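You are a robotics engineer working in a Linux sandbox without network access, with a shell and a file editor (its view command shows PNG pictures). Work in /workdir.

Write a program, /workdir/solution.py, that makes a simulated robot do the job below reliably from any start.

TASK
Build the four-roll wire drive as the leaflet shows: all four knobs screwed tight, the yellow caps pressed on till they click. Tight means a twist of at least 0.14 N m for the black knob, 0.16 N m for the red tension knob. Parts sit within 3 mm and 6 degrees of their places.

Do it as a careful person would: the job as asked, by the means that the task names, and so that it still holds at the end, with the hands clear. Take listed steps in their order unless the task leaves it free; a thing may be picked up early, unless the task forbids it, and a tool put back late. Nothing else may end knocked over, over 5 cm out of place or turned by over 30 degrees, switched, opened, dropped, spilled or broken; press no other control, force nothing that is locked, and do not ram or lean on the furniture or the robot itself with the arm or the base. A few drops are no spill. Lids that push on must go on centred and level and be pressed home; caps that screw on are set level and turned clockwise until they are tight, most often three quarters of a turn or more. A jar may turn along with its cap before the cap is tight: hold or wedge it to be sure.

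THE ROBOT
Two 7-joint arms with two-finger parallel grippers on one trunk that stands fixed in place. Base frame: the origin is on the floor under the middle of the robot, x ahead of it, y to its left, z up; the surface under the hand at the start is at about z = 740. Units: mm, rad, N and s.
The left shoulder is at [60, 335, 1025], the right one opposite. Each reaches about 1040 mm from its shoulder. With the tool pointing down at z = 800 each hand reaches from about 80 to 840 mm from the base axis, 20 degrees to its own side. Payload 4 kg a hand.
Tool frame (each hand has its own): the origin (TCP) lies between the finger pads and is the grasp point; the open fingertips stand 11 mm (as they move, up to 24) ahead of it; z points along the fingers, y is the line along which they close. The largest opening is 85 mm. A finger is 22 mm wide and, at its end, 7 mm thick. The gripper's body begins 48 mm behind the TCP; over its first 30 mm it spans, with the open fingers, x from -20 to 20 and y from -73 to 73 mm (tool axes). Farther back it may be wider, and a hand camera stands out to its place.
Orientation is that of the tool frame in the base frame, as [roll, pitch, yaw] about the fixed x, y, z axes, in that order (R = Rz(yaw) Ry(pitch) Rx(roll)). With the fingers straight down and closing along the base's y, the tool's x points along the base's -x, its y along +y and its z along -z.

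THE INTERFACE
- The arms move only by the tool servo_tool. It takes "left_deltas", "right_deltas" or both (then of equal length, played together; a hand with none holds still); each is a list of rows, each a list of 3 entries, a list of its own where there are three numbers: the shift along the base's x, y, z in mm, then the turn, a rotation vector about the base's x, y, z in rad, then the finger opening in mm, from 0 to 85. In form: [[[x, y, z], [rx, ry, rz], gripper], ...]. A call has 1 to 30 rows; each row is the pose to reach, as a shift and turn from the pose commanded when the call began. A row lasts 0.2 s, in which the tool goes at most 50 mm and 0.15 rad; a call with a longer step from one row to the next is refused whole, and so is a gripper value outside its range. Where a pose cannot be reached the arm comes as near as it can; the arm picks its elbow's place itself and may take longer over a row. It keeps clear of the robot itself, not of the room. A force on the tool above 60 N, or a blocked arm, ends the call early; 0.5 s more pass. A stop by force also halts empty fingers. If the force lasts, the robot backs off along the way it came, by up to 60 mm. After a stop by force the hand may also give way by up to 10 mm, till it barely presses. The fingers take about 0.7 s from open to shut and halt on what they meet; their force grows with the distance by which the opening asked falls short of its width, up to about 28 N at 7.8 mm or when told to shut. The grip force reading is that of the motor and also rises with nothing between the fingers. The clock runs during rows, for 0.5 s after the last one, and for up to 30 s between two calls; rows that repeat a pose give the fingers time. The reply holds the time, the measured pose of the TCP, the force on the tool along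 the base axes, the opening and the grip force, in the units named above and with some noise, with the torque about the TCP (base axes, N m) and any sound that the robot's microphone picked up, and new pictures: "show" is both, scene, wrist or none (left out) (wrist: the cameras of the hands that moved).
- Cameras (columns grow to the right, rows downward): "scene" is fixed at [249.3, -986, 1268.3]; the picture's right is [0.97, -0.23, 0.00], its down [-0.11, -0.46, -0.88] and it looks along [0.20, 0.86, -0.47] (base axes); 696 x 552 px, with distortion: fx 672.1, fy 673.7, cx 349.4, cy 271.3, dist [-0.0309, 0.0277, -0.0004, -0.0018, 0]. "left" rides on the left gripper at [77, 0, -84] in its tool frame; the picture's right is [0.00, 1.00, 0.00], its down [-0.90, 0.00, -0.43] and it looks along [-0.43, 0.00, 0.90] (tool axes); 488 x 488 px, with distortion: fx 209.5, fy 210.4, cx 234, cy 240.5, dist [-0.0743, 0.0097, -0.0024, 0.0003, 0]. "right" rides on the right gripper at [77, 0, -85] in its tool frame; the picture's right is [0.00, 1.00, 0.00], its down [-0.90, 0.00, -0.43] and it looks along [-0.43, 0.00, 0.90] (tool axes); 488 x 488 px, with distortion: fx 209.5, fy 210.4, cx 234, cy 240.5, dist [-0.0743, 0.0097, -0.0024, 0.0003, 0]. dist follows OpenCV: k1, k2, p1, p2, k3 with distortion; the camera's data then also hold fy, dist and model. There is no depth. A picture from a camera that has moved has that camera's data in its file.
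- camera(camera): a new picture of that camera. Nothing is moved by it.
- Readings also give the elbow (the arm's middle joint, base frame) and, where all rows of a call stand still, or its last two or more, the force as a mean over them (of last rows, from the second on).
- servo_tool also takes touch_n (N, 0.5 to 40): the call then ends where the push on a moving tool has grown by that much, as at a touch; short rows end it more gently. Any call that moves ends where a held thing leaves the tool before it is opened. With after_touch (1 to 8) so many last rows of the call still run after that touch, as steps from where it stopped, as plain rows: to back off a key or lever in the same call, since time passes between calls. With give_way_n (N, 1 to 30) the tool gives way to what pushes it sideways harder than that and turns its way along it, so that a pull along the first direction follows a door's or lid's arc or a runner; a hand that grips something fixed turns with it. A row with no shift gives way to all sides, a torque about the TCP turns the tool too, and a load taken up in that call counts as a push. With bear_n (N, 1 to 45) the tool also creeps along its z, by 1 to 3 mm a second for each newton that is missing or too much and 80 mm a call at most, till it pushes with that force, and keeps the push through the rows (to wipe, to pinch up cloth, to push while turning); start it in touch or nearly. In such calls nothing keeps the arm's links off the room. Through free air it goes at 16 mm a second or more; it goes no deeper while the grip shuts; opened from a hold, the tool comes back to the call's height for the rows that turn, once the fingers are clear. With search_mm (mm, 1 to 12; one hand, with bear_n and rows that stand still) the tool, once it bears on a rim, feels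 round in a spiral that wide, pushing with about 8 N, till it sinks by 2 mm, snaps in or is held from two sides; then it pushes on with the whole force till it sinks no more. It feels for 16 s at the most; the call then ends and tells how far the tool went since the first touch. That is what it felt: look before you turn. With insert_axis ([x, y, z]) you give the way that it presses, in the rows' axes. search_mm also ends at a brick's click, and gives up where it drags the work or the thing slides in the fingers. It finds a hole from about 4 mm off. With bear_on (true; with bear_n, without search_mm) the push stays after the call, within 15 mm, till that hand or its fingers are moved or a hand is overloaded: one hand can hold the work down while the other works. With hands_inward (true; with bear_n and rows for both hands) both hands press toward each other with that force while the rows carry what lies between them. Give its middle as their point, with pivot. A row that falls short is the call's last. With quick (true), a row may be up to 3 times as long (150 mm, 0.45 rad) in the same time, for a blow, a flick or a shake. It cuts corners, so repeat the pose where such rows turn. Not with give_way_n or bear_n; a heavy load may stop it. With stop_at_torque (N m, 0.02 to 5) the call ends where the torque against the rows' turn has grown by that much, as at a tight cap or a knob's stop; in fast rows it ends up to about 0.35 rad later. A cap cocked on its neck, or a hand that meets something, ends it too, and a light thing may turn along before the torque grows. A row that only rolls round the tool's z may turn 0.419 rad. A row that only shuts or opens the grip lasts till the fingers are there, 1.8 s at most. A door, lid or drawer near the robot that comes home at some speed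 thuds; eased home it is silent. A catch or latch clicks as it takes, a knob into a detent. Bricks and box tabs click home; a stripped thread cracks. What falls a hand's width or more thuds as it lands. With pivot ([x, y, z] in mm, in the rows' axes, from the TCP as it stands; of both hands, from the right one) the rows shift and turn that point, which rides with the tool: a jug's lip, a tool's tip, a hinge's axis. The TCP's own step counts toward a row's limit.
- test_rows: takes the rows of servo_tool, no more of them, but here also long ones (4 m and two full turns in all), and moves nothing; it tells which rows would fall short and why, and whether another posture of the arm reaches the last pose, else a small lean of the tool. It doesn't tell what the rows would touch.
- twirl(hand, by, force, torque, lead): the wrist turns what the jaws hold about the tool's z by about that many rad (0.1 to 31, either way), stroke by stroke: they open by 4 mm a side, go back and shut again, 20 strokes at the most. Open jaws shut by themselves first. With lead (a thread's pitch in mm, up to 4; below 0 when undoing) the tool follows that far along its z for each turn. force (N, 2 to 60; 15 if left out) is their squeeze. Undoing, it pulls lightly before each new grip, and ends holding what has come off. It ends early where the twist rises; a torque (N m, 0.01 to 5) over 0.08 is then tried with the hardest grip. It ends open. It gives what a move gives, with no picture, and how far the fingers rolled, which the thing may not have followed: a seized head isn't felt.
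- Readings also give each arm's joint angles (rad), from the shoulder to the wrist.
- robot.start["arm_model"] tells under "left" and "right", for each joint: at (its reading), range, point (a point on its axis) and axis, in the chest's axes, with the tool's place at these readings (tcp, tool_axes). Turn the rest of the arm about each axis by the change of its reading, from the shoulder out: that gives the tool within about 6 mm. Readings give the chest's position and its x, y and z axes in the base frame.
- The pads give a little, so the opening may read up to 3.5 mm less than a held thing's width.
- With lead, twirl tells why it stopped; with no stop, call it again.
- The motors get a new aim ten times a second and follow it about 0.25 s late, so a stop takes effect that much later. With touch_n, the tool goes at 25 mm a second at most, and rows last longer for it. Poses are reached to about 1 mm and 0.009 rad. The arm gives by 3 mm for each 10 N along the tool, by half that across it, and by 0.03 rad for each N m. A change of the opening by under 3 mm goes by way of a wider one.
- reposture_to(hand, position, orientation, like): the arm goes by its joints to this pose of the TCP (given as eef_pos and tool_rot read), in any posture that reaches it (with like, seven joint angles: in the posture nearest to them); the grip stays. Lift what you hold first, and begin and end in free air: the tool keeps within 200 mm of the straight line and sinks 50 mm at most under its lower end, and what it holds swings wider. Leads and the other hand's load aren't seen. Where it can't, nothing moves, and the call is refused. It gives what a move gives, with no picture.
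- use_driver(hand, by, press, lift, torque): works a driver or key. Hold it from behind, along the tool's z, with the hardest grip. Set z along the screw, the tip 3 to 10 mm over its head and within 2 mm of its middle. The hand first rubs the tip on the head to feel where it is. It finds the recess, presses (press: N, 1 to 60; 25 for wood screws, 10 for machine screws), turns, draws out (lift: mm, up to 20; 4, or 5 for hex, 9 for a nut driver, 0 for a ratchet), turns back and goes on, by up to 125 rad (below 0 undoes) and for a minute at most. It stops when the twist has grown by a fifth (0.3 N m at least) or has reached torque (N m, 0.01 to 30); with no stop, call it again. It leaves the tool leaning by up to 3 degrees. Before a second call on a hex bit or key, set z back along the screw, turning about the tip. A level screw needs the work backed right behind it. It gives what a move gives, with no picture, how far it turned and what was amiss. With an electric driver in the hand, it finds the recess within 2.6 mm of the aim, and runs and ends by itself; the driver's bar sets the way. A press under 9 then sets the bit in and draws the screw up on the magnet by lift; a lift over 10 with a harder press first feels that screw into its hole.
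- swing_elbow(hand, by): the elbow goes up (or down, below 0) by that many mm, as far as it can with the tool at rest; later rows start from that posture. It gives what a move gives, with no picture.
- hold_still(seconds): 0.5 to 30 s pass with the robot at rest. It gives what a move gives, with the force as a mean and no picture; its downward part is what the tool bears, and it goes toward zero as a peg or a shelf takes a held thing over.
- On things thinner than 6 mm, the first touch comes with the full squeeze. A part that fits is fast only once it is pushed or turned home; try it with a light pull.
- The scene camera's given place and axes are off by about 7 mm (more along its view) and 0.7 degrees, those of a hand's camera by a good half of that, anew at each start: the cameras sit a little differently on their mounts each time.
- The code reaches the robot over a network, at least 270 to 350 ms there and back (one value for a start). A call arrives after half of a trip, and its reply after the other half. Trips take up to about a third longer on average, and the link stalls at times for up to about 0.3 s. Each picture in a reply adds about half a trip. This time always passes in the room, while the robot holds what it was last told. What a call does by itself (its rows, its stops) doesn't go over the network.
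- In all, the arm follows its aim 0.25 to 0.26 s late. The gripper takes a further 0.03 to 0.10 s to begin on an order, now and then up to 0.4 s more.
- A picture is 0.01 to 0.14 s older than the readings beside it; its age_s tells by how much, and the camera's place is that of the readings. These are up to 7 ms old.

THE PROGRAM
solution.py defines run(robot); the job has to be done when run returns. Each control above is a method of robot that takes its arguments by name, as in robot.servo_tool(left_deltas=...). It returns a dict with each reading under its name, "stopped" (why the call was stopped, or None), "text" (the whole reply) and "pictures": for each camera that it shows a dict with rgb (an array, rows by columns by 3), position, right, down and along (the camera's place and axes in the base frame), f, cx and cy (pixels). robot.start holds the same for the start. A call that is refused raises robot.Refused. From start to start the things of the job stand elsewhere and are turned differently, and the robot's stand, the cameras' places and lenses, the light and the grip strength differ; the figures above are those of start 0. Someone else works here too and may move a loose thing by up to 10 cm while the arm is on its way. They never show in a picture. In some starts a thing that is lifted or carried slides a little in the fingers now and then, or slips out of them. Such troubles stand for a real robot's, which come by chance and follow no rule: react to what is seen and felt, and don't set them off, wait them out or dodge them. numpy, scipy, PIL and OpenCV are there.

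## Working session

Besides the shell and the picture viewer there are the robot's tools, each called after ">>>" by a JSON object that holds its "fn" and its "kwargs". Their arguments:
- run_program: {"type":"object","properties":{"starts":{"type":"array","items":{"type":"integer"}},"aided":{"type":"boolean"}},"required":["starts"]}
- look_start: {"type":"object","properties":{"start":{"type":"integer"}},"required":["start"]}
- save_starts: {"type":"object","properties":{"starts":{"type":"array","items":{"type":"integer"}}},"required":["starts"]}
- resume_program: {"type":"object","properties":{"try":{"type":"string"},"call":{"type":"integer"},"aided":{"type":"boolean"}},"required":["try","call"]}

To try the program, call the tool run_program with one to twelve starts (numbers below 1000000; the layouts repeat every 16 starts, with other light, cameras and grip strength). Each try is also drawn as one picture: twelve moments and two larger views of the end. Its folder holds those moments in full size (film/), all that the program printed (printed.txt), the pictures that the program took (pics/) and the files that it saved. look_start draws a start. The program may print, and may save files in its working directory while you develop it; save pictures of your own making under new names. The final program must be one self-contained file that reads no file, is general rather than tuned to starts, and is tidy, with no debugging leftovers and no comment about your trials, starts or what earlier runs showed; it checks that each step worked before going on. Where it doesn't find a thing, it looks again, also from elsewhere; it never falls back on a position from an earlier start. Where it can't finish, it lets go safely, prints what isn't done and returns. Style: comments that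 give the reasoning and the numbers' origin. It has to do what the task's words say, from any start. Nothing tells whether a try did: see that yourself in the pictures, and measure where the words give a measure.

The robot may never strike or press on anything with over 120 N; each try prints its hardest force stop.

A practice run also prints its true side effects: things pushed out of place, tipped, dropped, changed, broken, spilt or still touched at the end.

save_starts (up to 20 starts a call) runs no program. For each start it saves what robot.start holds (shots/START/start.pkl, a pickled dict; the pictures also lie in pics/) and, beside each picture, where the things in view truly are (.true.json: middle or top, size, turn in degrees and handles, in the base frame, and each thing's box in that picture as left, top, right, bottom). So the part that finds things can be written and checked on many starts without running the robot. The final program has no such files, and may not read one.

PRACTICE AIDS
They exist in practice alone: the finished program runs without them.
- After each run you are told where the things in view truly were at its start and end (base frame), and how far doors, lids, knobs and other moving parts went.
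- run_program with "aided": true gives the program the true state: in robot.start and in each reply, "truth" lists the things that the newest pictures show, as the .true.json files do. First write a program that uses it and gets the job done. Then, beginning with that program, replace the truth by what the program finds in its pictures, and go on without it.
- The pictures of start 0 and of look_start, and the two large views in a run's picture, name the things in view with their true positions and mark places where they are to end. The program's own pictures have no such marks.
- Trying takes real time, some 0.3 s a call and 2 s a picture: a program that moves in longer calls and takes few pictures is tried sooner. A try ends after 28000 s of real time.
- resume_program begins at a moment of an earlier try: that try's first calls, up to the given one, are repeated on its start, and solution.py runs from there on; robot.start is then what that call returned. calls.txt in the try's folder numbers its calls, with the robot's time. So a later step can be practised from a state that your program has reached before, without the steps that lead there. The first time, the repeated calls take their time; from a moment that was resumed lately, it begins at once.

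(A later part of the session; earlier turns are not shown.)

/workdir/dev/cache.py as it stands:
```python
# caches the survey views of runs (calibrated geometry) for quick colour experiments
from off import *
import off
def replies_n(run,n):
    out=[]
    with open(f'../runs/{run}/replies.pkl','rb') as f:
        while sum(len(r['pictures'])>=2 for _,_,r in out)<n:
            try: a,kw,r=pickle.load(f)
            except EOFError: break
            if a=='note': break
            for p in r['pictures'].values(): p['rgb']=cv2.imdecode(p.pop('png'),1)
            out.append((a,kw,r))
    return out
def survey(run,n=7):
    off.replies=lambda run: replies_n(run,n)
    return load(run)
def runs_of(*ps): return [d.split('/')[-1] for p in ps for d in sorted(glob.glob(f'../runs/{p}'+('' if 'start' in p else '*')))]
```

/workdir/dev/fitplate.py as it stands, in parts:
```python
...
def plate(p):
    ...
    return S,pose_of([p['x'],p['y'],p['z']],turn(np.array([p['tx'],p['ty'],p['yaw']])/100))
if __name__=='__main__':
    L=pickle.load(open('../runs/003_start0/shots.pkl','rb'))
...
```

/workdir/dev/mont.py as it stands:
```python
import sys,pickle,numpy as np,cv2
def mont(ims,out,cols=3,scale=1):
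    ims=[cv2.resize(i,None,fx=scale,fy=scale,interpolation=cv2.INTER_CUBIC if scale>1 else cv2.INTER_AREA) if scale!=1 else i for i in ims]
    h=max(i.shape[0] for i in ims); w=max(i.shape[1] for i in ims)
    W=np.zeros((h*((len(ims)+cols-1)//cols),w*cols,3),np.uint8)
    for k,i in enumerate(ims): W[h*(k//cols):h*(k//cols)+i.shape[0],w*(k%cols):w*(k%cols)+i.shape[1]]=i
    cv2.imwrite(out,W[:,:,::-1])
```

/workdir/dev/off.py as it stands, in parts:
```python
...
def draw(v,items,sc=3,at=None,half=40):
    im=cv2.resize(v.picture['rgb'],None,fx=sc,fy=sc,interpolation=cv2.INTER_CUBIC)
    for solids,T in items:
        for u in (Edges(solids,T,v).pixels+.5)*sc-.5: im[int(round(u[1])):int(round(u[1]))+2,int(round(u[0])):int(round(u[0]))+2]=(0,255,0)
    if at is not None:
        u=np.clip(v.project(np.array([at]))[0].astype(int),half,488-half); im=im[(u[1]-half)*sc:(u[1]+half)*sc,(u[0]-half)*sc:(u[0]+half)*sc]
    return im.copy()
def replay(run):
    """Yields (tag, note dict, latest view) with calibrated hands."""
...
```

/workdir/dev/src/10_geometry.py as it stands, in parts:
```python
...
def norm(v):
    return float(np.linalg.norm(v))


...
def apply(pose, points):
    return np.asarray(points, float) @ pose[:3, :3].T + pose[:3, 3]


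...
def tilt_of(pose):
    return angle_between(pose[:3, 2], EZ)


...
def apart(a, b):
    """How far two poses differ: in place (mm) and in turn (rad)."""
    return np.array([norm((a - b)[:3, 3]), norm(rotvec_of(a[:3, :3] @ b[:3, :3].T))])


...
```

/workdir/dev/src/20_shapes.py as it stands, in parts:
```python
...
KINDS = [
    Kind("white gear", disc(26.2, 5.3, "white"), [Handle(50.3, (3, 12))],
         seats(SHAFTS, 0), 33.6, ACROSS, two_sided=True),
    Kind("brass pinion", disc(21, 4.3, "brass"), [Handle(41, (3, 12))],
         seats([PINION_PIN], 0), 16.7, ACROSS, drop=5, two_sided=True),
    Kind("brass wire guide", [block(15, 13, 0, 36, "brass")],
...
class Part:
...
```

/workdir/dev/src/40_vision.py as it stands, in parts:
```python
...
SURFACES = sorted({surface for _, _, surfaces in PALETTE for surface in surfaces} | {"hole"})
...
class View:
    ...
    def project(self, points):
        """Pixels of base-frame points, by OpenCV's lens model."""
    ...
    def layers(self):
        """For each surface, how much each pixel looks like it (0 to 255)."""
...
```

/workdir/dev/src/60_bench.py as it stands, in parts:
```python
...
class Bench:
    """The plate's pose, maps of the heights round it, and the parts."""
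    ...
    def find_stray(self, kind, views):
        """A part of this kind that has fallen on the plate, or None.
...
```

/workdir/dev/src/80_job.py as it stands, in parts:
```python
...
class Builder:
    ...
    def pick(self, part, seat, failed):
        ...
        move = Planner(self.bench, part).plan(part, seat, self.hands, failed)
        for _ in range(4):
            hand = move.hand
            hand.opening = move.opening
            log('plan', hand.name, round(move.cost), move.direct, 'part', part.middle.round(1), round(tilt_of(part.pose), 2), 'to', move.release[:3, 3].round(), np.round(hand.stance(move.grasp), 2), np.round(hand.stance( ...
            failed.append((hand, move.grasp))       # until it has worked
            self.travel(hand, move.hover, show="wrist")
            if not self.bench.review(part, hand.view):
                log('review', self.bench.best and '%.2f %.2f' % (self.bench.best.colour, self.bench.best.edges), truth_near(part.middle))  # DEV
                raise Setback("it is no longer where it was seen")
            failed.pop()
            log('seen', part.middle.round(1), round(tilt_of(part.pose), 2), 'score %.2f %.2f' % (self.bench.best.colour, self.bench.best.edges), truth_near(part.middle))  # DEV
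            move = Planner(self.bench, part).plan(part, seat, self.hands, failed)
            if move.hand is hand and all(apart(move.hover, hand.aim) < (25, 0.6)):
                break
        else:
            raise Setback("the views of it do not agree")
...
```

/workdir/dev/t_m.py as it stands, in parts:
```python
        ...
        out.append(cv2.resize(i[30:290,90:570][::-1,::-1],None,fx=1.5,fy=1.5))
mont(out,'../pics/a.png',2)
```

>>> {"fn": "run_program", "kwargs": {"starts": [2007,2001,2002,2006,2008,2009,2010,2012], "aided": true}}

```text
start 2007: the program ran to its end; ended at 597 s after 109 calls; force stops 0; side effects: none; picture: runs/015_start2007/film.png
truly, at the start (base frame, mm): brass pinion middle [272.0, -178.0, 756.0], turned -52.0 degrees; white wire guide middle [528.0, 89.0, 768.0], turned 142.0 degrees; white gear middle [310.0, 304.0, 756.0], turned 89.0 degrees; grooved drive roll middle [227.0, 43.0, 752.0], turned -68.0 degrees; pressure arm middle [369.0, 417.0, 767.0], turned -158.0 degrees; black pressure roll middle [223.0, 281.0, 751.0], turned -104.0 degrees; brass wire guide middle [549.0, 379.0, 768.0], turned 109.0 degrees; white gear middle [552.0, -36.0, 756.0], turned -154.0 degrees; grooved drive roll middle [374.0, -313.0, 756.0], turned -178.0 degrees; pressure arm middle [380.0, -187.0, 767.0], turned 152.0 degrees; black pressure roll middle [229.0, -107.0, 752.0], turned -166.0 degrees; brass wire guide middle [291.0, 105.0, 768.0], turned 139.0 degrees; black knob middle [335.0, 74.0, 762.0], turned -154.0 degrees; yellow axle cap middle [285.0, 193.0, 758.0], turned 0.0 degrees; red tension knob middle [480.0, 382.0, 773.0], turned -58.0 degrees; black knob middle [338.0, -114.0, 762.0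], turned 19.0 degrees
truly, at the end (base frame, mm): brass pinion middle [411.0, 40.0, 806.0], turned -100.0 degrees; white wire guide middle [437.0, 40.0, 816.0], turned 91.0 degrees; white gear middle [424.0, 85.0, 806.0], turned 119.0 degrees; grooved drive roll middle [227.0, 43.0, 752.0], turned -68.0 degrees; pressure arm middle [369.0, 417.0, 767.0], turned -158.0 degrees; black pressure roll middle [223.0, 281.0, 751.0], turned -104.0 degrees; brass wire guide middle [445.0, 122.0, 818.0], turned 90.0 degrees; white gear middle [425.0, -4.0, 806.0], turned 162.0 degrees; grooved drive roll middle [374.0, -313.0, 756.0], turned -178.0 degrees; pressure arm middle [380.0, -187.0, 767.0], turned 152.0 degrees; black pressure roll middle [229.0, -107.0, 752.0], turned -166.0 degrees; brass wire guide middle [445.0, -42.0, 818.0], turned 90.0 degrees; black knob middle [335.0, 74.0, 762.0], turned -154.0 degrees; yellow axle cap middle [285.0, 193.0, 758.0], turned 0.0 degrees; red tension knob middle [480.0, 382.0, 773.0], turned -58.0 degrees; black knob middle [338.0, -114.0, 762.0], turned 19.0 degrees
white wire guide: harness drop
white wire guide: none is in sight
white wire guide: the fingers did not close on it as they should
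white wire guide: there is no room to grip it
white wire guide: there is no room to grip it
white wire guide: there is no room to grip it
white wire guide: none is in sight
Stopped: the white wire guide could not be fitted.
Not fitted: 1 x white wire guide, 2 x pressure arm, 2 x grooved drive roll, 2 x black pressure roll, 2 x yellow axle cap, 2 x black knob, 2 x red tension knob.

start 2001: the program ran to its end; ended at 530 s after 108 calls; force stops 0; side effects: none; picture: runs/015_start2001/film.png
truly, at the start (base frame, mm): brass pinion middle [353.0, -153.0, 756.0], turned -117.0 degrees; white wire guide middle [385.0, -379.0, 768.0], turned 45.0 degrees; white gear middle [655.0, 327.0, 746.0], turned -94.0 degrees; grooved drive roll middle [424.0, 243.0, 756.0], turned -139.0 degrees; pressure arm middle [514.0, 79.0, 767.0], turned 170.0 degrees; black pressure roll middle [370.0, 122.0, 756.0], turned -114.0 degrees; brass wire guide middle [414.0, 66.0, 768.0], turned 152.0 degrees; white gear middle [641.0, -279.0, 756.0], turned 110.0 degrees; grooved drive roll middle [414.0, -288.0, 756.0], turned -20.0 degrees; pressure arm middle [445.0, -507.0, 766.0], turned 87.0 degrees; black pressure roll middle [506.0, -549.0, 746.0], turned 47.0 degrees; brass wire guide middle [554.0, -455.0, 768.0], turned 162.0 degrees; black knob middle [365.0, 190.0, 762.0], turned -163.0 degrees; yellow axle cap middle [667.0, -154.0, 758.0], turned 65.0 degrees; red tension knob middle [515.0, 129.0, 773.0], turned -20.0 degrees; black knob middle [408.0, -191.0, 762.0], turned -85.0 degrees
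truly, at the end (base frame, mm): white wire guide middle [545.0, -110.0, 818.0], turned 89.0 degrees; white gear middle [525.0, -65.0, 806.0], turned -131.0 degrees; grooved drive roll middle [424.0, 243.0, 756.0], turned -139.0 degrees; pressure arm middle [514.0, 79.0, 767.0], turned 170.0 degrees; black pressure roll middle [370.0, 122.0, 756.0], turned -114.0 degrees; brass wire guide middle [545.0, -27.0, 818.0], turned 90.0 degrees; white gear middle [525.0, -155.0, 806.0], turned 126.0 degrees; grooved drive roll middle [414.0, -288.0, 756.0], turned -20.0 degrees; pressure arm middle [445.0, -508.0, 766.0], turned 87.0 degrees; black pressure roll middle [506.0, -549.0, 746.0], turned 47.0 degrees; brass wire guide middle [545.0, -192.0, 818.0], turned 90.0 degrees; black knob middle [365.0, 190.0, 762.0], turned -163.0 degrees; yellow axle cap middle [667.0, -154.0, 758.0], turned 65.0 degrees; red tension knob middle [515.0, 129.0, 773.0], turned -20.0 degrees; black knob middle [408.0, -191.0, 762.0], turned -85.0 degrees; yellow axle cap middle [683.0, -443.0, 748.0], turned -165.0 degrees
white wire guide: harness drop
white wire guide: there is no room to grip it
white wire guide: it is no longer where it was seen
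white wire guide: none is in sight
white wire guide: none is in sight
white wire guide: none is in sight
white wire guide: there is no room to grip it
Stopped: the white wire guide could not be fitted.
Not fitted: 1 x white wire guide, 2 x pressure arm, 2 x grooved drive roll, 2 x black pressure roll, 2 x yellow axle cap, 2 x black knob, 2 x red tension knob.

start 2002: the program ran to its end; ended at 623 s after 125 calls; force stops 0; side effects: none; picture: runs/015_start2002/film.png
truly, at the start (base frame, mm): brass pinion middle [423.0, -232.0, 756.0], turned 41.0 degrees; white wire guide middle [672.0, 175.0, 768.0], turned -73.0 degrees; white gear middle [444.0, 158.0, 756.0], turned 88.0 degrees; grooved drive roll middle [381.0, 95.0, 753.0], turned -102.0 degrees; pressure arm middle [589.0, 243.0, 767.0], turned 88.0 degrees; black pressure roll middle [446.0, 79.0, 756.0], turned 173.0 degrees; brass wire guide middle [492.0, 101.0, 768.0], turned 164.0 degrees; white gear middle [655.0, -238.0, 756.0], turned 33.0 degrees; grooved drive roll middle [568.0, -195.0, 756.0], turned 91.0 degrees; pressure arm middle [704.0, -346.0, 767.0], turned -178.0 degrees; black pressure roll middle [491.0, -344.0, 756.0], turned -41.0 degrees; brass wire guide middle [597.0, -375.0, 758.0], turned 132.0 degrees; black knob middle [666.0, 255.0, 762.0], turned -80.0 degrees; yellow axle cap middle [601.0, 362.0, 758.0], turned -88.0 degrees; red tension knob middle [361.0, 244.0, 763.0], turned -130.0 degrees; black knob middle [574.0, -267.0, 762.0], turned 26.0 degrees
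truly, at the end (base frame, mm): brass pinion middle [561.0, 40.0, 806.0], turned 87.0 degrees; white wire guide middle [595.0, 49.0, 818.0], turned -90.0 degrees; white gear middle [575.0, 85.0, 806.0], turned 118.0 degrees; grooved drive roll middle [381.0, 95.0, 753.0], turned -102.0 degrees; pressure arm middle [589.0, 243.0, 767.0], turned 88.0 degrees; brass wire guide middle [595.0, 122.0, 818.0], turned 90.0 degrees; white gear middle [574.0, -5.0, 806.0], turned 68.0 degrees; grooved drive roll middle [568.0, -195.0, 756.0], turned 91.0 degrees; pressure arm middle [704.0, -346.0, 767.0], turned -179.0 degrees; black pressure roll middle [491.0, -344.0, 756.0], turned -41.0 degrees; brass wire guide middle [595.0, -42.0, 818.0], turned 90.0 degrees; black knob middle [666.0, 255.0, 762.0], turned -80.0 degrees; yellow axle cap middle [601.0, 362.0, 758.0], turned -88.0 degrees; red tension knob middle [361.0, 244.0, 763.0], turned -130.0 degrees; black knob middle [574.0, -267.0, 762.0], turned 26.0 degrees; yellow axle cap middle [438.0, -298.0, 758.0], turned 120.0 degrees
white gear: it is no longer where it was seen
white wire guide: harness drop
white wire guide: there is no room to grip it
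white wire guide: none is in sight
white wire guide: none is in sight
white wire guide: none is in sight
white wire guide: it is no longer where it was seen
white wire guide: the fingers met something on their way down
Stopped: the white wire guide could not be fitted.
Not fitted: 1 x white wire guide, 2 x pressure arm, 2 x grooved drive roll, 2 x black pressure roll, 2 x yellow axle cap, 2 x black knob, 2 x red tension knob.

start 2006: the program ran to its end; ended at 548 s after 108 calls; force stops 0; side effects: none; picture: runs/015_start2006/film.png
truly, at the start (base frame, mm): brass pinion middle [247.0, -243.0, 756.0], turned -26.0 degrees; white wire guide middle [221.0, -187.0, 758.0], turned -90.0 degrees; white gear middle [382.0, 188.0, 756.0], turned 68.0 degrees; grooved drive roll middle [526.0, 265.0, 756.0], turned 81.0 degrees; pressure arm middle [579.0, 352.0, 766.0], turned -160.0 degrees; black pressure roll middle [384.0, 261.0, 756.0], turned 29.0 degrees; brass wire guide middle [261.0, -126.0, 768.0], turned 35.0 degrees; white gear middle [455.0, -187.0, 756.0], turned 16.0 degrees; grooved drive roll middle [543.0, -77.0, 756.0], turned 116.0 degrees; pressure arm middle [317.0, -234.0, 767.0], turned 71.0 degrees; black pressure roll middle [449.0, -456.0, 746.0], turned -109.0 degrees; brass wire guide middle [310.0, -13.0, 768.0], turned -120.0 degrees; black knob middle [216.0, 134.0, 752.0], turned -137.0 degrees; yellow axle cap middle [432.0, 309.0, 758.0], turned -88.0 degrees; red tension knob middle [288.0, 144.0, 773.0], turned 106.0 degrees; black knob middle [587.0, -259.0, 752.0], turned -121.0 degrees
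truly, at the end (base frame, mm): brass pinion middle [411.0, -10.0, 806.0], turned -46.0 degrees; white wire guide middle [452.0, -8.0, 817.0], turned -83.0 degrees; white gear middle [425.0, 35.0, 806.0], turned 53.0 degrees; grooved drive roll middle [526.0, 265.0, 756.0], turned 81.0 degrees; pressure arm middle [579.0, 352.0, 766.0], turned -160.0 degrees; black pressure roll middle [384.0, 261.0, 756.0], turned 29.0 degrees; brass wire guide middle [445.0, -91.0, 818.0], turned 90.0 degrees; white gear middle [425.0, -55.0, 806.0], turned 31.0 degrees; grooved drive roll middle [543.0, -77.0, 756.0], turned 116.0 degrees; pressure arm middle [317.0, -234.0, 767.0], turned 71.0 degrees; black pressure roll middle [449.0, -456.0, 746.0], turned -109.0 degrees; brass wire guide middle [445.0, 72.0, 818.0], turned -90.0 degrees; black knob middle [216.0, 134.0, 752.0], turned -137.0 degrees; yellow axle cap middle [432.0, 309.0, 758.0], turned -88.0 degrees; red tension knob middle [288.0, 144.0, 773.0], turned 106.0 degrees; black knob middle [587.0, -259.0, 752.0], turned -121.0 degrees
white wire guide: harness drop
white wire guide: it is no longer where it was seen
white wire guide: it is no longer where it was seen
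white wire guide: none is in sight
white wire guide: none is in sight
white wire guide: there is no room to grip it
white wire guide: there is no room to grip it
Stopped: the white wire guide could not be fitted.
Not fitted: 1 x white wire guide, 2 x pressure arm, 2 x grooved drive roll, 2 x black pressure roll, 2 x yellow axle cap, 2 x black knob, 2 x red tension knob.

start 2008: the program ran to its end; ended at 567 s after 114 calls; force stops 0; side effects: none; picture: runs/015_start2008/film.png
truly, at the start (base frame, mm): brass pinion middle [340.0, -363.0, 756.0], turned 174.0 degrees; white wire guide middle [555.0, -309.0, 768.0], turned -80.0 degrees; white gear middle [488.0, 20.0, 756.0], turned -48.0 degrees; grooved drive roll middle [396.0, 74.0, 756.0], turned -54.0 degrees; pressure arm middle [401.0, 205.0, 767.0], turned -74.0 degrees; black pressure roll middle [552.0, 143.0, 756.0], turned -155.0 degrees; brass wire guide middle [523.0, -67.0, 768.0], turned -56.0 degrees; white gear middle [543.0, -201.0, 756.0], turned 36.0 degrees; grooved drive roll middle [230.0, -245.0, 753.0], turned 118.0 degrees; pressure arm middle [404.0, -435.0, 767.0], turned -96.0 degrees; black pressure roll middle [590.0, -518.0, 746.0], turned 97.0 degrees; brass wire guide middle [291.0, -379.0, 768.0], turned 179.0 degrees; black knob middle [306.0, 176.0, 762.0], turned -176.0 degrees; yellow axle cap middle [241.0, -48.0, 758.0], turned 81.0 degrees; red tension knob middle [273.0, -179.0, 773.0], turned 8.0 degrees; black knob middle [284.0, -514.0, 762.0], turned -161.0 degrees
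truly, at the end (base frame, mm): brass pinion middle [411.0, -160.0, 806.0], turned -157.0 degrees; white wire guide middle [434.0, -159.0, 818.0], turned -68.0 degrees; white gear middle [424.0, -115.0, 806.0], turned -78.0 degrees; grooved drive roll middle [396.0, 74.0, 756.0], turned -54.0 degrees; pressure arm middle [401.0, 205.0, 767.0], turned -74.0 degrees; black pressure roll middle [552.0, 143.0, 756.0], turned -155.0 degrees; brass wire guide middle [445.0, -78.0, 818.0], turned -90.0 degrees; white gear middle [425.0, -205.0, 806.0], turned 97.0 degrees; grooved drive roll middle [230.0, -245.0, 753.0], turned 118.0 degrees; pressure arm middle [404.0, -435.0, 767.0], turned -96.0 degrees; black pressure roll middle [590.0, -518.0, 746.0], turned 97.0 degrees; brass wire guide middle [445.0, -242.0, 818.0], turned 90.0 degrees; black knob middle [306.0, 176.0, 762.0], turned -176.0 degrees; yellow axle cap middle [241.0, -48.0, 758.0], turned 81.0 degrees; red tension knob middle [273.0, -179.0, 773.0], turned 8.0 degrees; black knob middle [284.0, -514.0, 762.0], turned -161.0 degrees
white wire guide: harness drop
white wire guide: there is no room to grip it
white wire guide: there is no room to grip it
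white wire guide: none is in sight
white wire guide: there is no room to grip it
white wire guide: none is in sight
white wire guide: none is in sight
Stopped: the white wire guide could not be fitted.
Not fitted: 1 x white wire guide, 2 x pressure arm, 2 x grooved drive roll, 2 x black pressure roll, 2 x yellow axle cap, 2 x black knob, 2 x red tension knob.

start 2009: the program ran to its end; ended at 1281 s after 333 calls; force stops 0; side effects: none; picture: runs/015_start2009/film.png
truly, at the start (base frame, mm): brass pinion middle [646.0, 106.0, 756.0], turned 89.0 degrees; white wire guide middle [408.0, 75.0, 768.0], turned -62.0 degrees; white gear middle [597.0, 241.0, 756.0], turned -119.0 degrees; grooved drive roll middle [642.0, 18.0, 756.0], turned 7.0 degrees; pressure arm middle [641.0, 361.0, 767.0], turned 69.0 degrees; black pressure roll middle [559.0, 376.0, 756.0], turned 67.0 degrees; brass wire guide middle [365.0, 162.0, 768.0], turned 37.0 degrees; white gear middle [655.0, -346.0, 756.0], turned 135.0 degrees; grooved drive roll middle [341.0, -261.0, 756.0], turned -51.0 degrees; pressure arm middle [432.0, -363.0, 767.0], turned 7.0 degrees; black pressure roll middle [491.0, -246.0, 756.0], turned 167.0 degrees; brass wire guide middle [444.0, 7.0, 768.0], turned 67.0 degrees; black knob middle [505.0, 245.0, 762.0], turned -146.0 degrees; yellow axle cap middle [328.0, 62.0, 748.0], turned -97.0 degrees; red tension knob middle [405.0, 312.0, 773.0], turned -47.0 degrees; black knob middle [525.0, -423.0, 752.0], turned 146.0 degrees
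truly, at the end (base frame, mm): brass pinion middle [511.0, -10.0, 806.0], turned 135.0 degrees; white wire guide middle [545.0, -10.0, 818.0], turned -90.0 degrees; white gear middle [525.0, 35.0, 806.0], turned -87.0 degrees; grooved drive roll middle [525.0, 35.0, 818.0], turned -97.0 degrees; pressure arm middle [565.0, 48.0, 817.0], turned 90.0 degrees; black pressure roll middle [565.0, 35.0, 818.0], turned 73.0 degrees; brass wire guide middle [544.0, 72.0, 818.0], turned 90.0 degrees; white gear middle [524.0, -55.0, 806.0], turned 180.0 degrees; grooved drive roll middle [524.0, -55.0, 818.0], turned -6.0 degrees; pressure arm middle [565.0, -69.0, 817.0], turned -90.0 degrees; black pressure roll middle [565.0, -55.0, 818.0], turned -165.0 degrees; brass wire guide middle [544.0, -92.0, 818.0], turned 90.0 degrees; black knob middle [524.0, 35.0, 836.0], turned -114.0 degrees; yellow axle cap middle [565.0, 34.0, 832.0], turned -97.0 degrees; red tension knob middle [565.0, 94.0, 835.0], turned -15.0 degrees; black knob middle [524.0, -55.0, 836.0], turned 16.0 degrees
white wire guide: harness drop
grooved drive roll: harness drop
black pressure roll: harness drop
yellow axle cap: harness drop
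yellow axle cap: the fingers did not close on it as they should
black knob: harness drop
red tension knob: harness drop
The wire drive is built.

start 2010: the program ran to its end; ended at 489 s after 96 calls; force stops 0; side effects: none; picture: runs/015_start2010/film.png
truly, at the start (base frame, mm): brass pinion middle [565.0, 79.0, 756.0], turned -18.0 degrees; white wire guide middle [361.0, -227.0, 768.0], turned -171.0 degrees; white gear middle [273.0, 247.0, 756.0], turned 63.0 degrees; grooved drive roll middle [411.0, 206.0, 756.0], turned 20.0 degrees; pressure arm middle [413.0, 456.0, 759.0], turned -171.0 degrees; black pressure roll middle [376.0, 327.0, 756.0], turned -172.0 degrees; brass wire guide middle [457.0, 256.0, 768.0], turned -108.0 degrees; white gear middle [556.0, -168.0, 756.0], turned 93.0 degrees; grooved drive roll middle [548.0, -397.0, 746.0], turned -136.0 degrees; pressure arm middle [264.0, -224.0, 767.0], turned -53.0 degrees; black pressure roll middle [454.0, -276.0, 756.0], turned 6.0 degrees; brass wire guide middle [346.0, 19.0, 768.0], turned -30.0 degrees; black knob middle [261.0, 336.0, 762.0], turned 18.0 degrees; yellow axle cap middle [218.0, -15.0, 748.0], turned 79.0 degrees; red tension knob middle [565.0, 171.0, 773.0], turned 172.0 degrees; black knob middle [566.0, -248.0, 762.0], turned -84.0 degrees
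truly, at the end (base frame, mm): white gear middle [425.0, 85.0, 806.0], turned 48.0 degrees; grooved drive roll middle [411.0, 206.0, 756.0], turned 20.0 degrees; pressure arm middle [413.0, 456.0, 759.0], turned -171.0 degrees; black pressure roll middle [376.0, 327.0, 756.0], turned -172.0 degrees; grooved drive roll middle [548.0, -397.0, 746.0], turned -136.0 degrees; pressure arm middle [264.0, -224.0, 767.0], turned -53.0 degrees; black pressure roll middle [454.0, -276.0, 756.0], turned 6.0 degrees; black knob middle [261.0, 336.0, 762.0], turned 18.0 degrees; yellow axle cap middle [218.0, -15.0, 748.0], turned 79.0 degrees; black knob middle [566.0, -248.0, 762.0], turned -84.0 degrees; yellow axle cap middle [403.0, -194.0, 758.0], turned 80.0 degrees; red tape gun middle [414.0, 614.0, 769.0], turned 10.0 degrees; fittings carton right bottom flap middle [315.0, 815.0, 744.0], turned to -0.0 degrees (shut 90.0, open 0.0); fittings carton back bottom flap middle [311.0, 845.0, 751.0], turned to 0.0 degrees (shut 90.0, open 0.0); fittings carton right wall middle [400.0, 815.0, 744.0], turned to 2.0 degrees (shut 90.0, open 0.0); fittings carton back wall middle [400.0, 845.0, 751.0], turned to 178.0 degrees (shut 90.0, open 0.0)
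truly, parts that move: fittings carton right bottom flap turns from 90 (shut) to 0 (open) degrees: -0 at the start, -0 to -0 on the way, -0 at the end; fittings carton back bottom flap turns from 90 (shut) to 0 (open) degrees: 0 at the start, 0 to 0 on the way, 0 at the end; fittings carton right wall turns from 90 (shut) to 0 (open) degrees: 2 at the start, 2 to 2 on the way, 2 at the end; fittings carton back wall turns from 90 (shut) to 0 (open) degrees: 178 at the start, 178 to 178 on the way, 178 at the end
white wire guide: harness drop
white wire guide: there is no room to grip it
white wire guide: there is no room to grip it
white wire guide: there is no room to grip it
white wire guide: none is in sight
white wire guide: none is in sight
white wire guide: there is no room to grip it
Stopped: the white wire guide could not be fitted.
Not fitted: 1 x white wire guide, 2 x pressure arm, 2 x grooved drive roll, 2 x black pressure roll, 2 x yellow axle cap, 2 x black knob, 2 x red tension knob.

start 2012: the program ran to its end; ended at 1270 s after 344 calls; force stops 0; side effects: none; picture: runs/015_start2012/film.png
truly, at the start (base frame, mm): brass pinion middle [371.0, 64.0, 756.0], turned -36.0 degrees; white wire guide middle [584.0, -298.0, 768.0], turned 93.0 degrees; white gear middle [628.0, 127.0, 756.0], turned -45.0 degrees; grooved drive roll middle [490.0, 315.0, 756.0], turned 70.0 degrees; pressure arm middle [596.0, 298.0, 767.0], turned 36.0 degrees; black pressure roll middle [382.0, 293.0, 756.0], turned -24.0 degrees; brass wire guide middle [487.0, 205.0, 768.0], turned -83.0 degrees; white gear middle [584.0, -361.0, 756.0], turned 76.0 degrees; grooved drive roll middle [628.0, -129.0, 756.0], turned 3.0 degrees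; pressure arm middle [391.0, -424.0, 767.0], turned 5.0 degrees; black pressure roll middle [479.0, -286.0, 756.0], turned 144.0 degrees; brass wire guide middle [685.0, -349.0, 758.0], turned 10.0 degrees; black knob middle [466.0, 102.0, 762.0], turned -105.0 degrees; yellow axle cap middle [660.0, -37.0, 758.0], turned 154.0 degrees; red tension knob middle [448.0, 150.0, 773.0], turned -170.0 degrees; black knob middle [426.0, -77.0, 762.0], turned 85.0 degrees
truly, at the end (base frame, mm): brass pinion middle [512.0, -59.0, 806.0], turned -66.0 degrees; white wire guide middle [546.0, -59.0, 818.0], turned -90.0 degrees; white gear middle [525.0, -14.0, 806.0], turned 2.0 degrees; grooved drive roll middle [525.0, -14.0, 818.0], turned 147.0 degrees; pressure arm middle [566.0, 0.0, 817.0], turned 90.0 degrees; black pressure roll middle [567.0, -13.0, 818.0], turned -33.0 degrees; brass wire guide middle [545.0, 23.0, 818.0], turned -90.0 degrees; white gear middle [525.0, -104.0, 806.0], turned 121.0 degrees; grooved drive roll middle [526.0, -104.0, 818.0], turned 93.0 degrees; pressure arm middle [566.0, -118.0, 817.0], turned -90.0 degrees; black pressure roll middle [566.0, -104.0, 818.0], turned 113.0 degrees; brass wire guide middle [546.0, -141.0, 818.0], turned 90.0 degrees; black knob middle [525.0, -14.0, 836.0], turned -79.0 degrees; yellow axle cap middle [566.0, -14.0, 832.0], turned 169.0 degrees; red tension knob middle [566.0, 45.0, 835.0], turned -118.0 degrees; black knob middle [525.0, -104.0, 836.0], turned 18.0 degrees
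white gear: the fingers did not close on it as they should
white wire guide: harness drop
grooved drive roll: harness drop
black pressure roll: harness drop
yellow axle cap: harness drop
black knob: harness drop
red tension knob: harness drop
Not sure: the last look does not show a black pressure roll in its place.
The wire drive is built.
```

```bash
cd /workdir/dev; python3 sm.py 015_start2009 015_start2012 015_start2002 015_start2001 -f | grep -v SLID | cut -c1-330
```

```text
== 015_start2009
  9 56.4s white gear | DROPS [5, 8, 10, 13, 15, 16]
  47 161.0s white wire guide | DROP white wire guide [10. -0. 40.] [([545.0, -10.0, 818.0], 0)]
  47 161.0s white wire guide | SETBACK harness drop
  54 189.6s white wire guide | stock 17 ['white wire guide']
  58 221.7s white wire guide | STRAY [544.3 -10.4 818.4] 0.01 470 TRUE guide d=[0.7 0.4 -0.4] tilt 0 yaw -90.0
  60 251.6s white wire guide | PRESS -0.8
  72 289.5s pressure arm | held [0.66 0.16 -0.02 0.81] [0.22 2.46 -0.01 0.84] TRUE arm d=[0.6 0.4 -4.2] tilt 0 yaw -90.0
  80 310.1s grooved drive roll | DROP grooved drive roll [53. 36. 54.] [([620.0, 18.0, 756.0], 180), ([341.0, -261.0, 756.0], 0)]
  80 310.1s grooved drive roll | SETBACK harness drop
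  107 416.6s black pressure roll | DROP black pressure roll [30. 86. 54.] [([559.0, 149.0, 756.0], 180), ([491.0, -246.0, 756.0], 0)]
  107 416.6s black pressure roll | SETBACK harness drop
  140 526.5s yellow axle cap | DROP yellow axle cap [69. -55. 48.] [([565.0, 35.0, 832.0], 0)]
  140 526.5s yellow axle cap | SETBACK harness drop
  150 569.9s yellow axle cap | SETBACK the fingers did not close on it as they should
  tw 6 0.2 0.22 0.36  201 753.5s black knob | DROP black knob [-10. -88. 60.] [([524.0, 35.0, 836.0], 0), ([524.0, -179.0, 762.0], 180)]
  201 753.5s black knob | SETBACK harness drop
  tw 5 0.2 0.23 0.24  256 965.5s red tension knob | DROP red tension knob [ 9. 133. 66.] [([527.0, 144.0, 773.0], 0)]
  256 965.5s red tension knob | SETBACK harness drop
  tw 7 0.18 0.21 0.37  tw 9 0.31 0.28 0.26final [0.4, 0.58, 0.58, 0.1, 0.55, 0.49, 0.3, 0.74, 0.63, -0.4, 0.64, 0.58, -1.1, 0.65, 0.56, 0.1, 0.75, 0.68, -0.5, 0.54, 0.58, -0.6, 0.55, 0.61, 0.8, 0.79, 0.54, 0.4, 0.79, 0.56, -0.7, 0.62, 0.47, -0.5, 0.63, 0.5, -0.1, 0.81, 0.66, -0.2, 0.82, 0.64, -0.0, 0.91, 0.61, 0.1, 0.88, 0.67, -
  END 333 1281.0s/3287
== 015_start2012
  9 48.3s white gear | SETBACK the fingers did not close on it as they should
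  19 104.0s white gear | DROPS [5, 8, 10, 13, 15, 16]
  57 209.5s white wire guide | DROP white wire guide [10. -0. 40.] [([551.0, -31.0, 816.0], 100)]
  57 209.5s white wire guide | SETBACK harness drop
  64 238.5s white wire guide | STRAY [551.8 -31.3 815.9] 1.4 793 TRUE guide d=[-0.8 0.3 0.1] tilt 100 yaw -90.0
  96 353.6s grooved drive roll | DROP grooved drive roll [-20. 133. 51.] [([513.0, 101.0, 756.0], 0), ([628.0, -129.0, 756.0], 0)]
  96 353.6s grooved drive roll | SETBACK harness drop
  123 453.6s black pressure roll | DROP black pressure roll [9. 82. 54.] [([528.0, 53.0, 806.0], 0), ([479.0, -286.0, 756.0], 0)]
  123 453.6s black pressure roll | SETBACK harness drop
  130 482.4s black pressure roll | STRAY [528.6 52.9 805.4] 0.02 813 TRUE roll d=[-0.6 0.1 0.6] tilt 0 yaw -77.0
  156 559.8s yellow axle cap | DROP yellow axle cap [-6. -36. 56.] [([566.0, -14.0, 832.0], 0)]
  156 559.8s yellow axle cap | SETBACK harness drop
  163 588.8s yellow axle cap | STRAY [490. -85.1 807.3] 0.01 225
  tw 5 0.17 0.26 0.24  214 764.7s black knob | DROP black knob [-42. -36. 56.] [([524.0, -15.0, 836.0], 0), ([446.0, -90.0, 764.0], 90)]
  214 764.7s black knob | SETBACK harness drop
  tw 7 0.12 0.29 0.54  267 966.0s red tension knob | DROP red tension knob [17. 116. 71.] [([545.0, 64.0, 823.0], 0)]
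  267 966.0s red tension knob | SETBACK harness drop
  275 998.5s red tension knob | STRAY [545.9 63.4 822.4] 0.01 715 TRUE knob d=[-0.9 0.6 0.6] tilt 0 yaw -115.0
  tw 8 0.18 0.3 0.29  tw 7 0.2 0.28 0.28final [0.1, 0.57, 0.58, 0.0, 0.59, 0.54, 0.2, 0.67, 0.62, 0.2, 0.58, 0.66, 1.3, 0.58, 0.54, -0.3, 0.72, 0.57, 1.2, 0.54, 0.49, 0.7, 0.55, 0.64, 1.2, 0.76, 0.54, 0.6, 0.8, 0.46, 1.2, 0.64, 0.43, inf, 0.63, 0.37, 0.9, 0.75, 0.48, 0.9, 0.78, 0.59, 0.3, 0.9, 0.56, 0.3, 0.84, 0.54, 0.3, 0.92, 0
  END 344 1269.5s/3258
== 015_start2002
  9 50.2s white gear | DROPS [5, 8, 10, 13, 15, 16]
  14 66.3s white gear | review 0.01 0.04
  14 66.3s white gear | SETBACK it is no longer where it was seen
  40 168.8s brass wire guide | held [-0.82 0.01 -0.01 0.75] [-1.02 0.34 -0.02 0.76] TRUE guide d=[-0.2 -2.4 0. ] tilt 0 yaw 90.0
  58 219.3s white wire guide | DROP white wire guide [10. -0. 40.] [([595.0, 49.0, 818.0], 62)]
  58 219.3s white wire guide | SETBACK harness drop
  67 270.4s white wire guide | SETBACK there is no room to grip it
  74 300.0s white wire guide | stock 17 ['white wire guide']
  78 327.4s white wire guide | stock 17 ['white wire guide']
  78 327.4s white wire guide | SETBACK none is in sight
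  85 370.7s white wire guide | stock 17 ['white wire guide']
  89 398.2s white wire guide | stock 17 ['white wire guide']
  89 398.2s white wire guide | SETBACK none is in sight
  96 441.2s white wire guide | stock 17 ['white wire guide']
  100 469.1s white wire guide | stock 17 ['white wire guide']
  100 469.1s white wire guide | SETBACK none is in sight
  107 511.4s white wire guide | stock 17 ['white wire guide']
  111 539.7s white wire guide | STRAY [595.4 50.5 817.6] 0.07 255 TRUE guide d=[-0.4 -1.5 0.4] tilt 62 yaw -90.0
  112 557.6s white wire guide | review 0.29 0.34 TRUE guide d=[-0.4 -1.5 0.4] tilt 62 yaw -90.0
  112 557.6s white wire guide | SETBACK it is no longer where it was seen
  123 615.0s white wire guide | SETBACK the fingers met something on their way down
  END 125 622.4s/1103
== 015_start2001
  11 54.3s white gear | DROPS [5, 8, 10, 13, 15, 16]
  49 158.5s white wire guide | DROP white wire guide [10. -0. 40.] [([545.0, -110.0, 818.0], 0)]
  49 158.5s white wire guide | SETBACK harness drop
  57 190.1s white wire guide | SETBACK there is no room to grip it
  65 258.0s white wire guide | review 0.86 0.26
  65 258.0s white wire guide | SETBACK it is no longer where it was seen
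  73 291.8s white wire guide | stock 17 ['white wire guide']
  77 320.9s white wire guide | stock 17 ['white wire guide']
  77 320.9s white wire guide | SETBACK none is in sight
  84 363.6s white wire guide | stock 17 ['white wire guide']
  88 392.8s white wire guide | stock 17 ['white wire guide']
  88 392.8s white wire guide | SETBACK none is in sight
  95 437.1s white wire guide | stock 17 ['white wire guide']
  99 466.1s white wire guide | stock 17 ['white wire guide']
  99 466.1s white wire guide | SETBACK none is in sight
  106 509.1s white wire guide | SETBACK there is no room to grip it
  END 108 529.8s/995
```

```bash
cd /workdir/dev; cat > t_stray.py <<'E'
from off import *
from cache import runs_of
def cases(run):
    hands,out=replay(run)
    tag,n,views=out[0]; B=Bench(n['plate'],views[2:])
    order=[(k,s) for k in KINDS for s in k.seats]; placed={}
    for tag,n,v in out:
        if tag=='placed':
            i=min((i for i,(k,s) in enumerate(order) if k is KINDS[n['kind']]),key=lambda i:apart(B.plate@order[i][1],n['pose'])[0]); placed[i]=Part(order[i][0],n['pose'])
        if tag=='search':
            kind=KINDS[n['kind']]; i0=[k for k,s in order].index(kind)
            B.fitted=[placed.get(i) or Part(order[i][0],B.plate@order[i][1]) for i in range(n.get('fitted',max(i0,max(placed,default=-1)+1)))]
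            vs=v[-n['count']:]
            T={tuple(t['centre']):t for x in vs for t in x.truth or [] if t['name']==kind.name and t['centre'][2]>785 and all(p.kind is not kind or norm(p.middle-t['centre'])>4 for p in B.fitted)}
            yield B,kind,vs,next(iter(T.values()),None)
if __name__=='__main__':
  ims=[]; lim=int(os.environ.get('LIM',2))
  for run in runs_of(*sys.argv[1:]):
    cnt={}
    for B,kind,vs,t in cases(run):
        key=(kind,len(B.fitted)); cnt[key]=cnt.get(key,0)+1
        if cnt[key]>lim or os.environ.get('K','') not in kind.name: continue
        t0=time.time(); p=B.find_stray(kind,vs)
        pk=np.array(np.unravel_index(B.votes.argmax(),B.votes.shape))*3+(-70,-135,3)
        ok=(p is None)==(t is None) and (p is None or norm(p.middle-t['centre'])<2.5)
        print('  ' if ok else '!!',run[9:],kind.name.split()[0],kind.name.split()[-1],'true',t and (apply(B.to_plate,t['centre']).round(),t['tilt']),'peak',pk,B.votes.max().round(2),p and ((p.middle-(t['centre'] if t else B.plate[:3,3])).round(1),round(np.degrees(tilt_of(p.pose)))),[(round(r.merit),'%.2f %.2f'%(r.colour,r.edges)) for r in B.rivals[:2]],round(time.time()-t0))
        if cnt[key]==1 and (not ok or 'ALL' in os.environ):
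            at=np.array(t['centre']) if t else apply(B.plate,pk)
            for v in B.blind[:4]:
                ims.append(draw(v,[(kind.solids,r.pose) for r in B.rivals[:1]],2,at,45))
            for v in B.blind[:4]:
                u=np.clip(v.project(np.array([at]))[0].astype(int),45,443); ims.append(cv2.resize(np.dstack([v.layers[SURFACES.index(kind.solids[0].colour)]*v.clear]*3)[u[1]-45:u[1]+45,u[0]-45:u[0]+45],None,fx=2,fy=2))
  if ims: mont(ims[:72],os.environ.get('OUT','../pics/a.png'),8)
E
python3 t_stray.py 015 | sed 's/array//g; s/  */ /g'
```

```text
!! 2001 white guide true (([10., -1., 18.]), 0) peak [-52 84 3] 0.58 None [(-30, '0.36 0.37'), (-113, '0.31 0.34')] 2
!! 2001 white guide true (([10., -1., 18.]), 0) peak [-52 87 3] 0.57 None [(-93, '0.31 0.36'), (-100, '0.30 0.38')] 2
 2002 white gear true None peak [-52 81 3] 0.5 None [(-300, '0.26 0.33'), (-500, '0.17 0.16')] 1
!! 2002 white guide true (([10., 9., 18.]), 62) peak [-52 84 3] 0.5 None [(-121, '0.29 0.35'), (-126, '0.28 0.35')] 2
!! 2002 white guide true (([10., 9., 18.]), 62) peak [-52 81 3] 0.59 None [(-146, '0.30 0.31'), (-231, '0.26 0.28')] 2
!! 2006 white guide true (([18., 2., 17.]), 64) peak [35 0 15] 0.61 (([-0.6, 1. , 2.6]), 108) [(523, '0.93 0.31'), (393, '0.89 0.21')] 2
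 2006 white guide true (([18., 2., 17.]), 64) peak [35 0 15] 0.64 (([-0.7, 0.6, 0.9]), 111) [(597, '0.94 0.31'), (426, '0.88 0.18')] 2
!! 2007 white guide true (([ 2., -1., 16.]), 59) peak [-52 81 3] 0.51 None [(-73, '0.35 0.29'), (-108, '0.33 0.28')] 2
!! 2007 white guide true (([ 2., -1., 16.]), 59) peak [-52 81 3] 0.41 None [(-65, '0.35 0.31'), (-69, '0.36 0.20')] 2
!! 2008 white guide true (([-1., 1., 18.]), 69) peak [-52 78 3] 0.61 None [(-103, '0.33 0.28'), (-158, '0.28 0.34')] 2
!! 2008 white guide true (([-1., 1., 18.]), 69) peak [-10 -3 9] 0.69 None [(171, '0.76 0.26'), (135, '0.73 0.29')] 2
!! 2009 white guide true (([11., 0., 18.]), 0) peak [-49 84 3] 0.56 None [(-148, '0.27 0.32'), (-199, '0.26 0.26')] 2
 2009 white guide true (([11., 0., 18.]), 0) peak [11 0 36] 0.63 (([-0.7, -0.4, 0.4]), 0) [(490, '0.93 0.59'), (378, '0.89 0.35')] 2
 2009 grooved roll true None peak [-52 84 3] 0.58 None [(-93, '0.31 0.36'), (-344, '0.18 0.18')] 1
 2009 black roll true None peak [11 24 3] 0.25 None [(-220, '0.35 0.37'), (-230, '0.34 0.36')] 1
 2009 yellow cap true None peak [ 68 -75 15] 0.12 None [] 0
 2009 yellow cap true None peak [ 68 -24 15] 0.12 None [] 0
 2009 black knob true None peak [ 11 -60 9] 0.21 None [(-67, '0.43 0.62'), (-104, '0.56 0.40')] 4
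!! 2009 red knob true None peak [ -4 135 3] 0.29 (([ -7.2, 153.6, 0. ]), 177) [(398, '0.74 0.58'), (248, '0.66 0.30')] 2
!! 2010 white guide true (([10., -0., 18.]), 0) peak [-52 81 3] 0.51 None [(-107, '0.31 0.32'), (-143, '0.29 0.28')] 2
!! 2010 white guide true (([10., -0., 18.]), 0) peak [-52 84 3] 0.52 None [(-90, '0.31 0.38'), (-112, '0.29 0.39')] 2
 2012 white gear true None peak [-49 84 3] 0.54 None [(-352, '0.22 0.30'), (-635, '0.13 0.16')] 1
 2012 white guide true (([16., 29., 16.]), 100) peak [26 36 12] 0.89 (([ 0.8, -0.3, -0.1]), 80) [(789, '0.93 0.73'), (549, '0.91 0.31')] 2
 2012 grooved roll true None peak [-52 81 3] 0.62 None [(-170, '0.30 0.30'), (-376, '0.19 0.18')] 1
 2012 black roll true (([ -7., 113., 6.]), 0) peak [-16 102 3] 0.71 (([ 0.7, -0.1, -0.7]), 1) [(822, '0.84 0.66'), (538, '0.88 0.28')] 1
!! 2012 yellow cap true None peak [-46 -24 6] 0.58 (([-45.4, -25.3, 7.6]), 1) [(223, '0.75 0.79'), (201, '0.76 0.81')] 2
 2012 black knob true None peak [ 8 -60 12] 0.22 None [(-57, '0.62 0.39'), (-88, '0.57 0.37')] 4
 2012 red knob true (([ 10., 124., 23.]), 0) peak [ 11 123 12] 0.75 (([ 0.9, -0.6, -0.7]), 0) [(718, '0.88 0.88'), (458, '0.77 0.30')] 2
```

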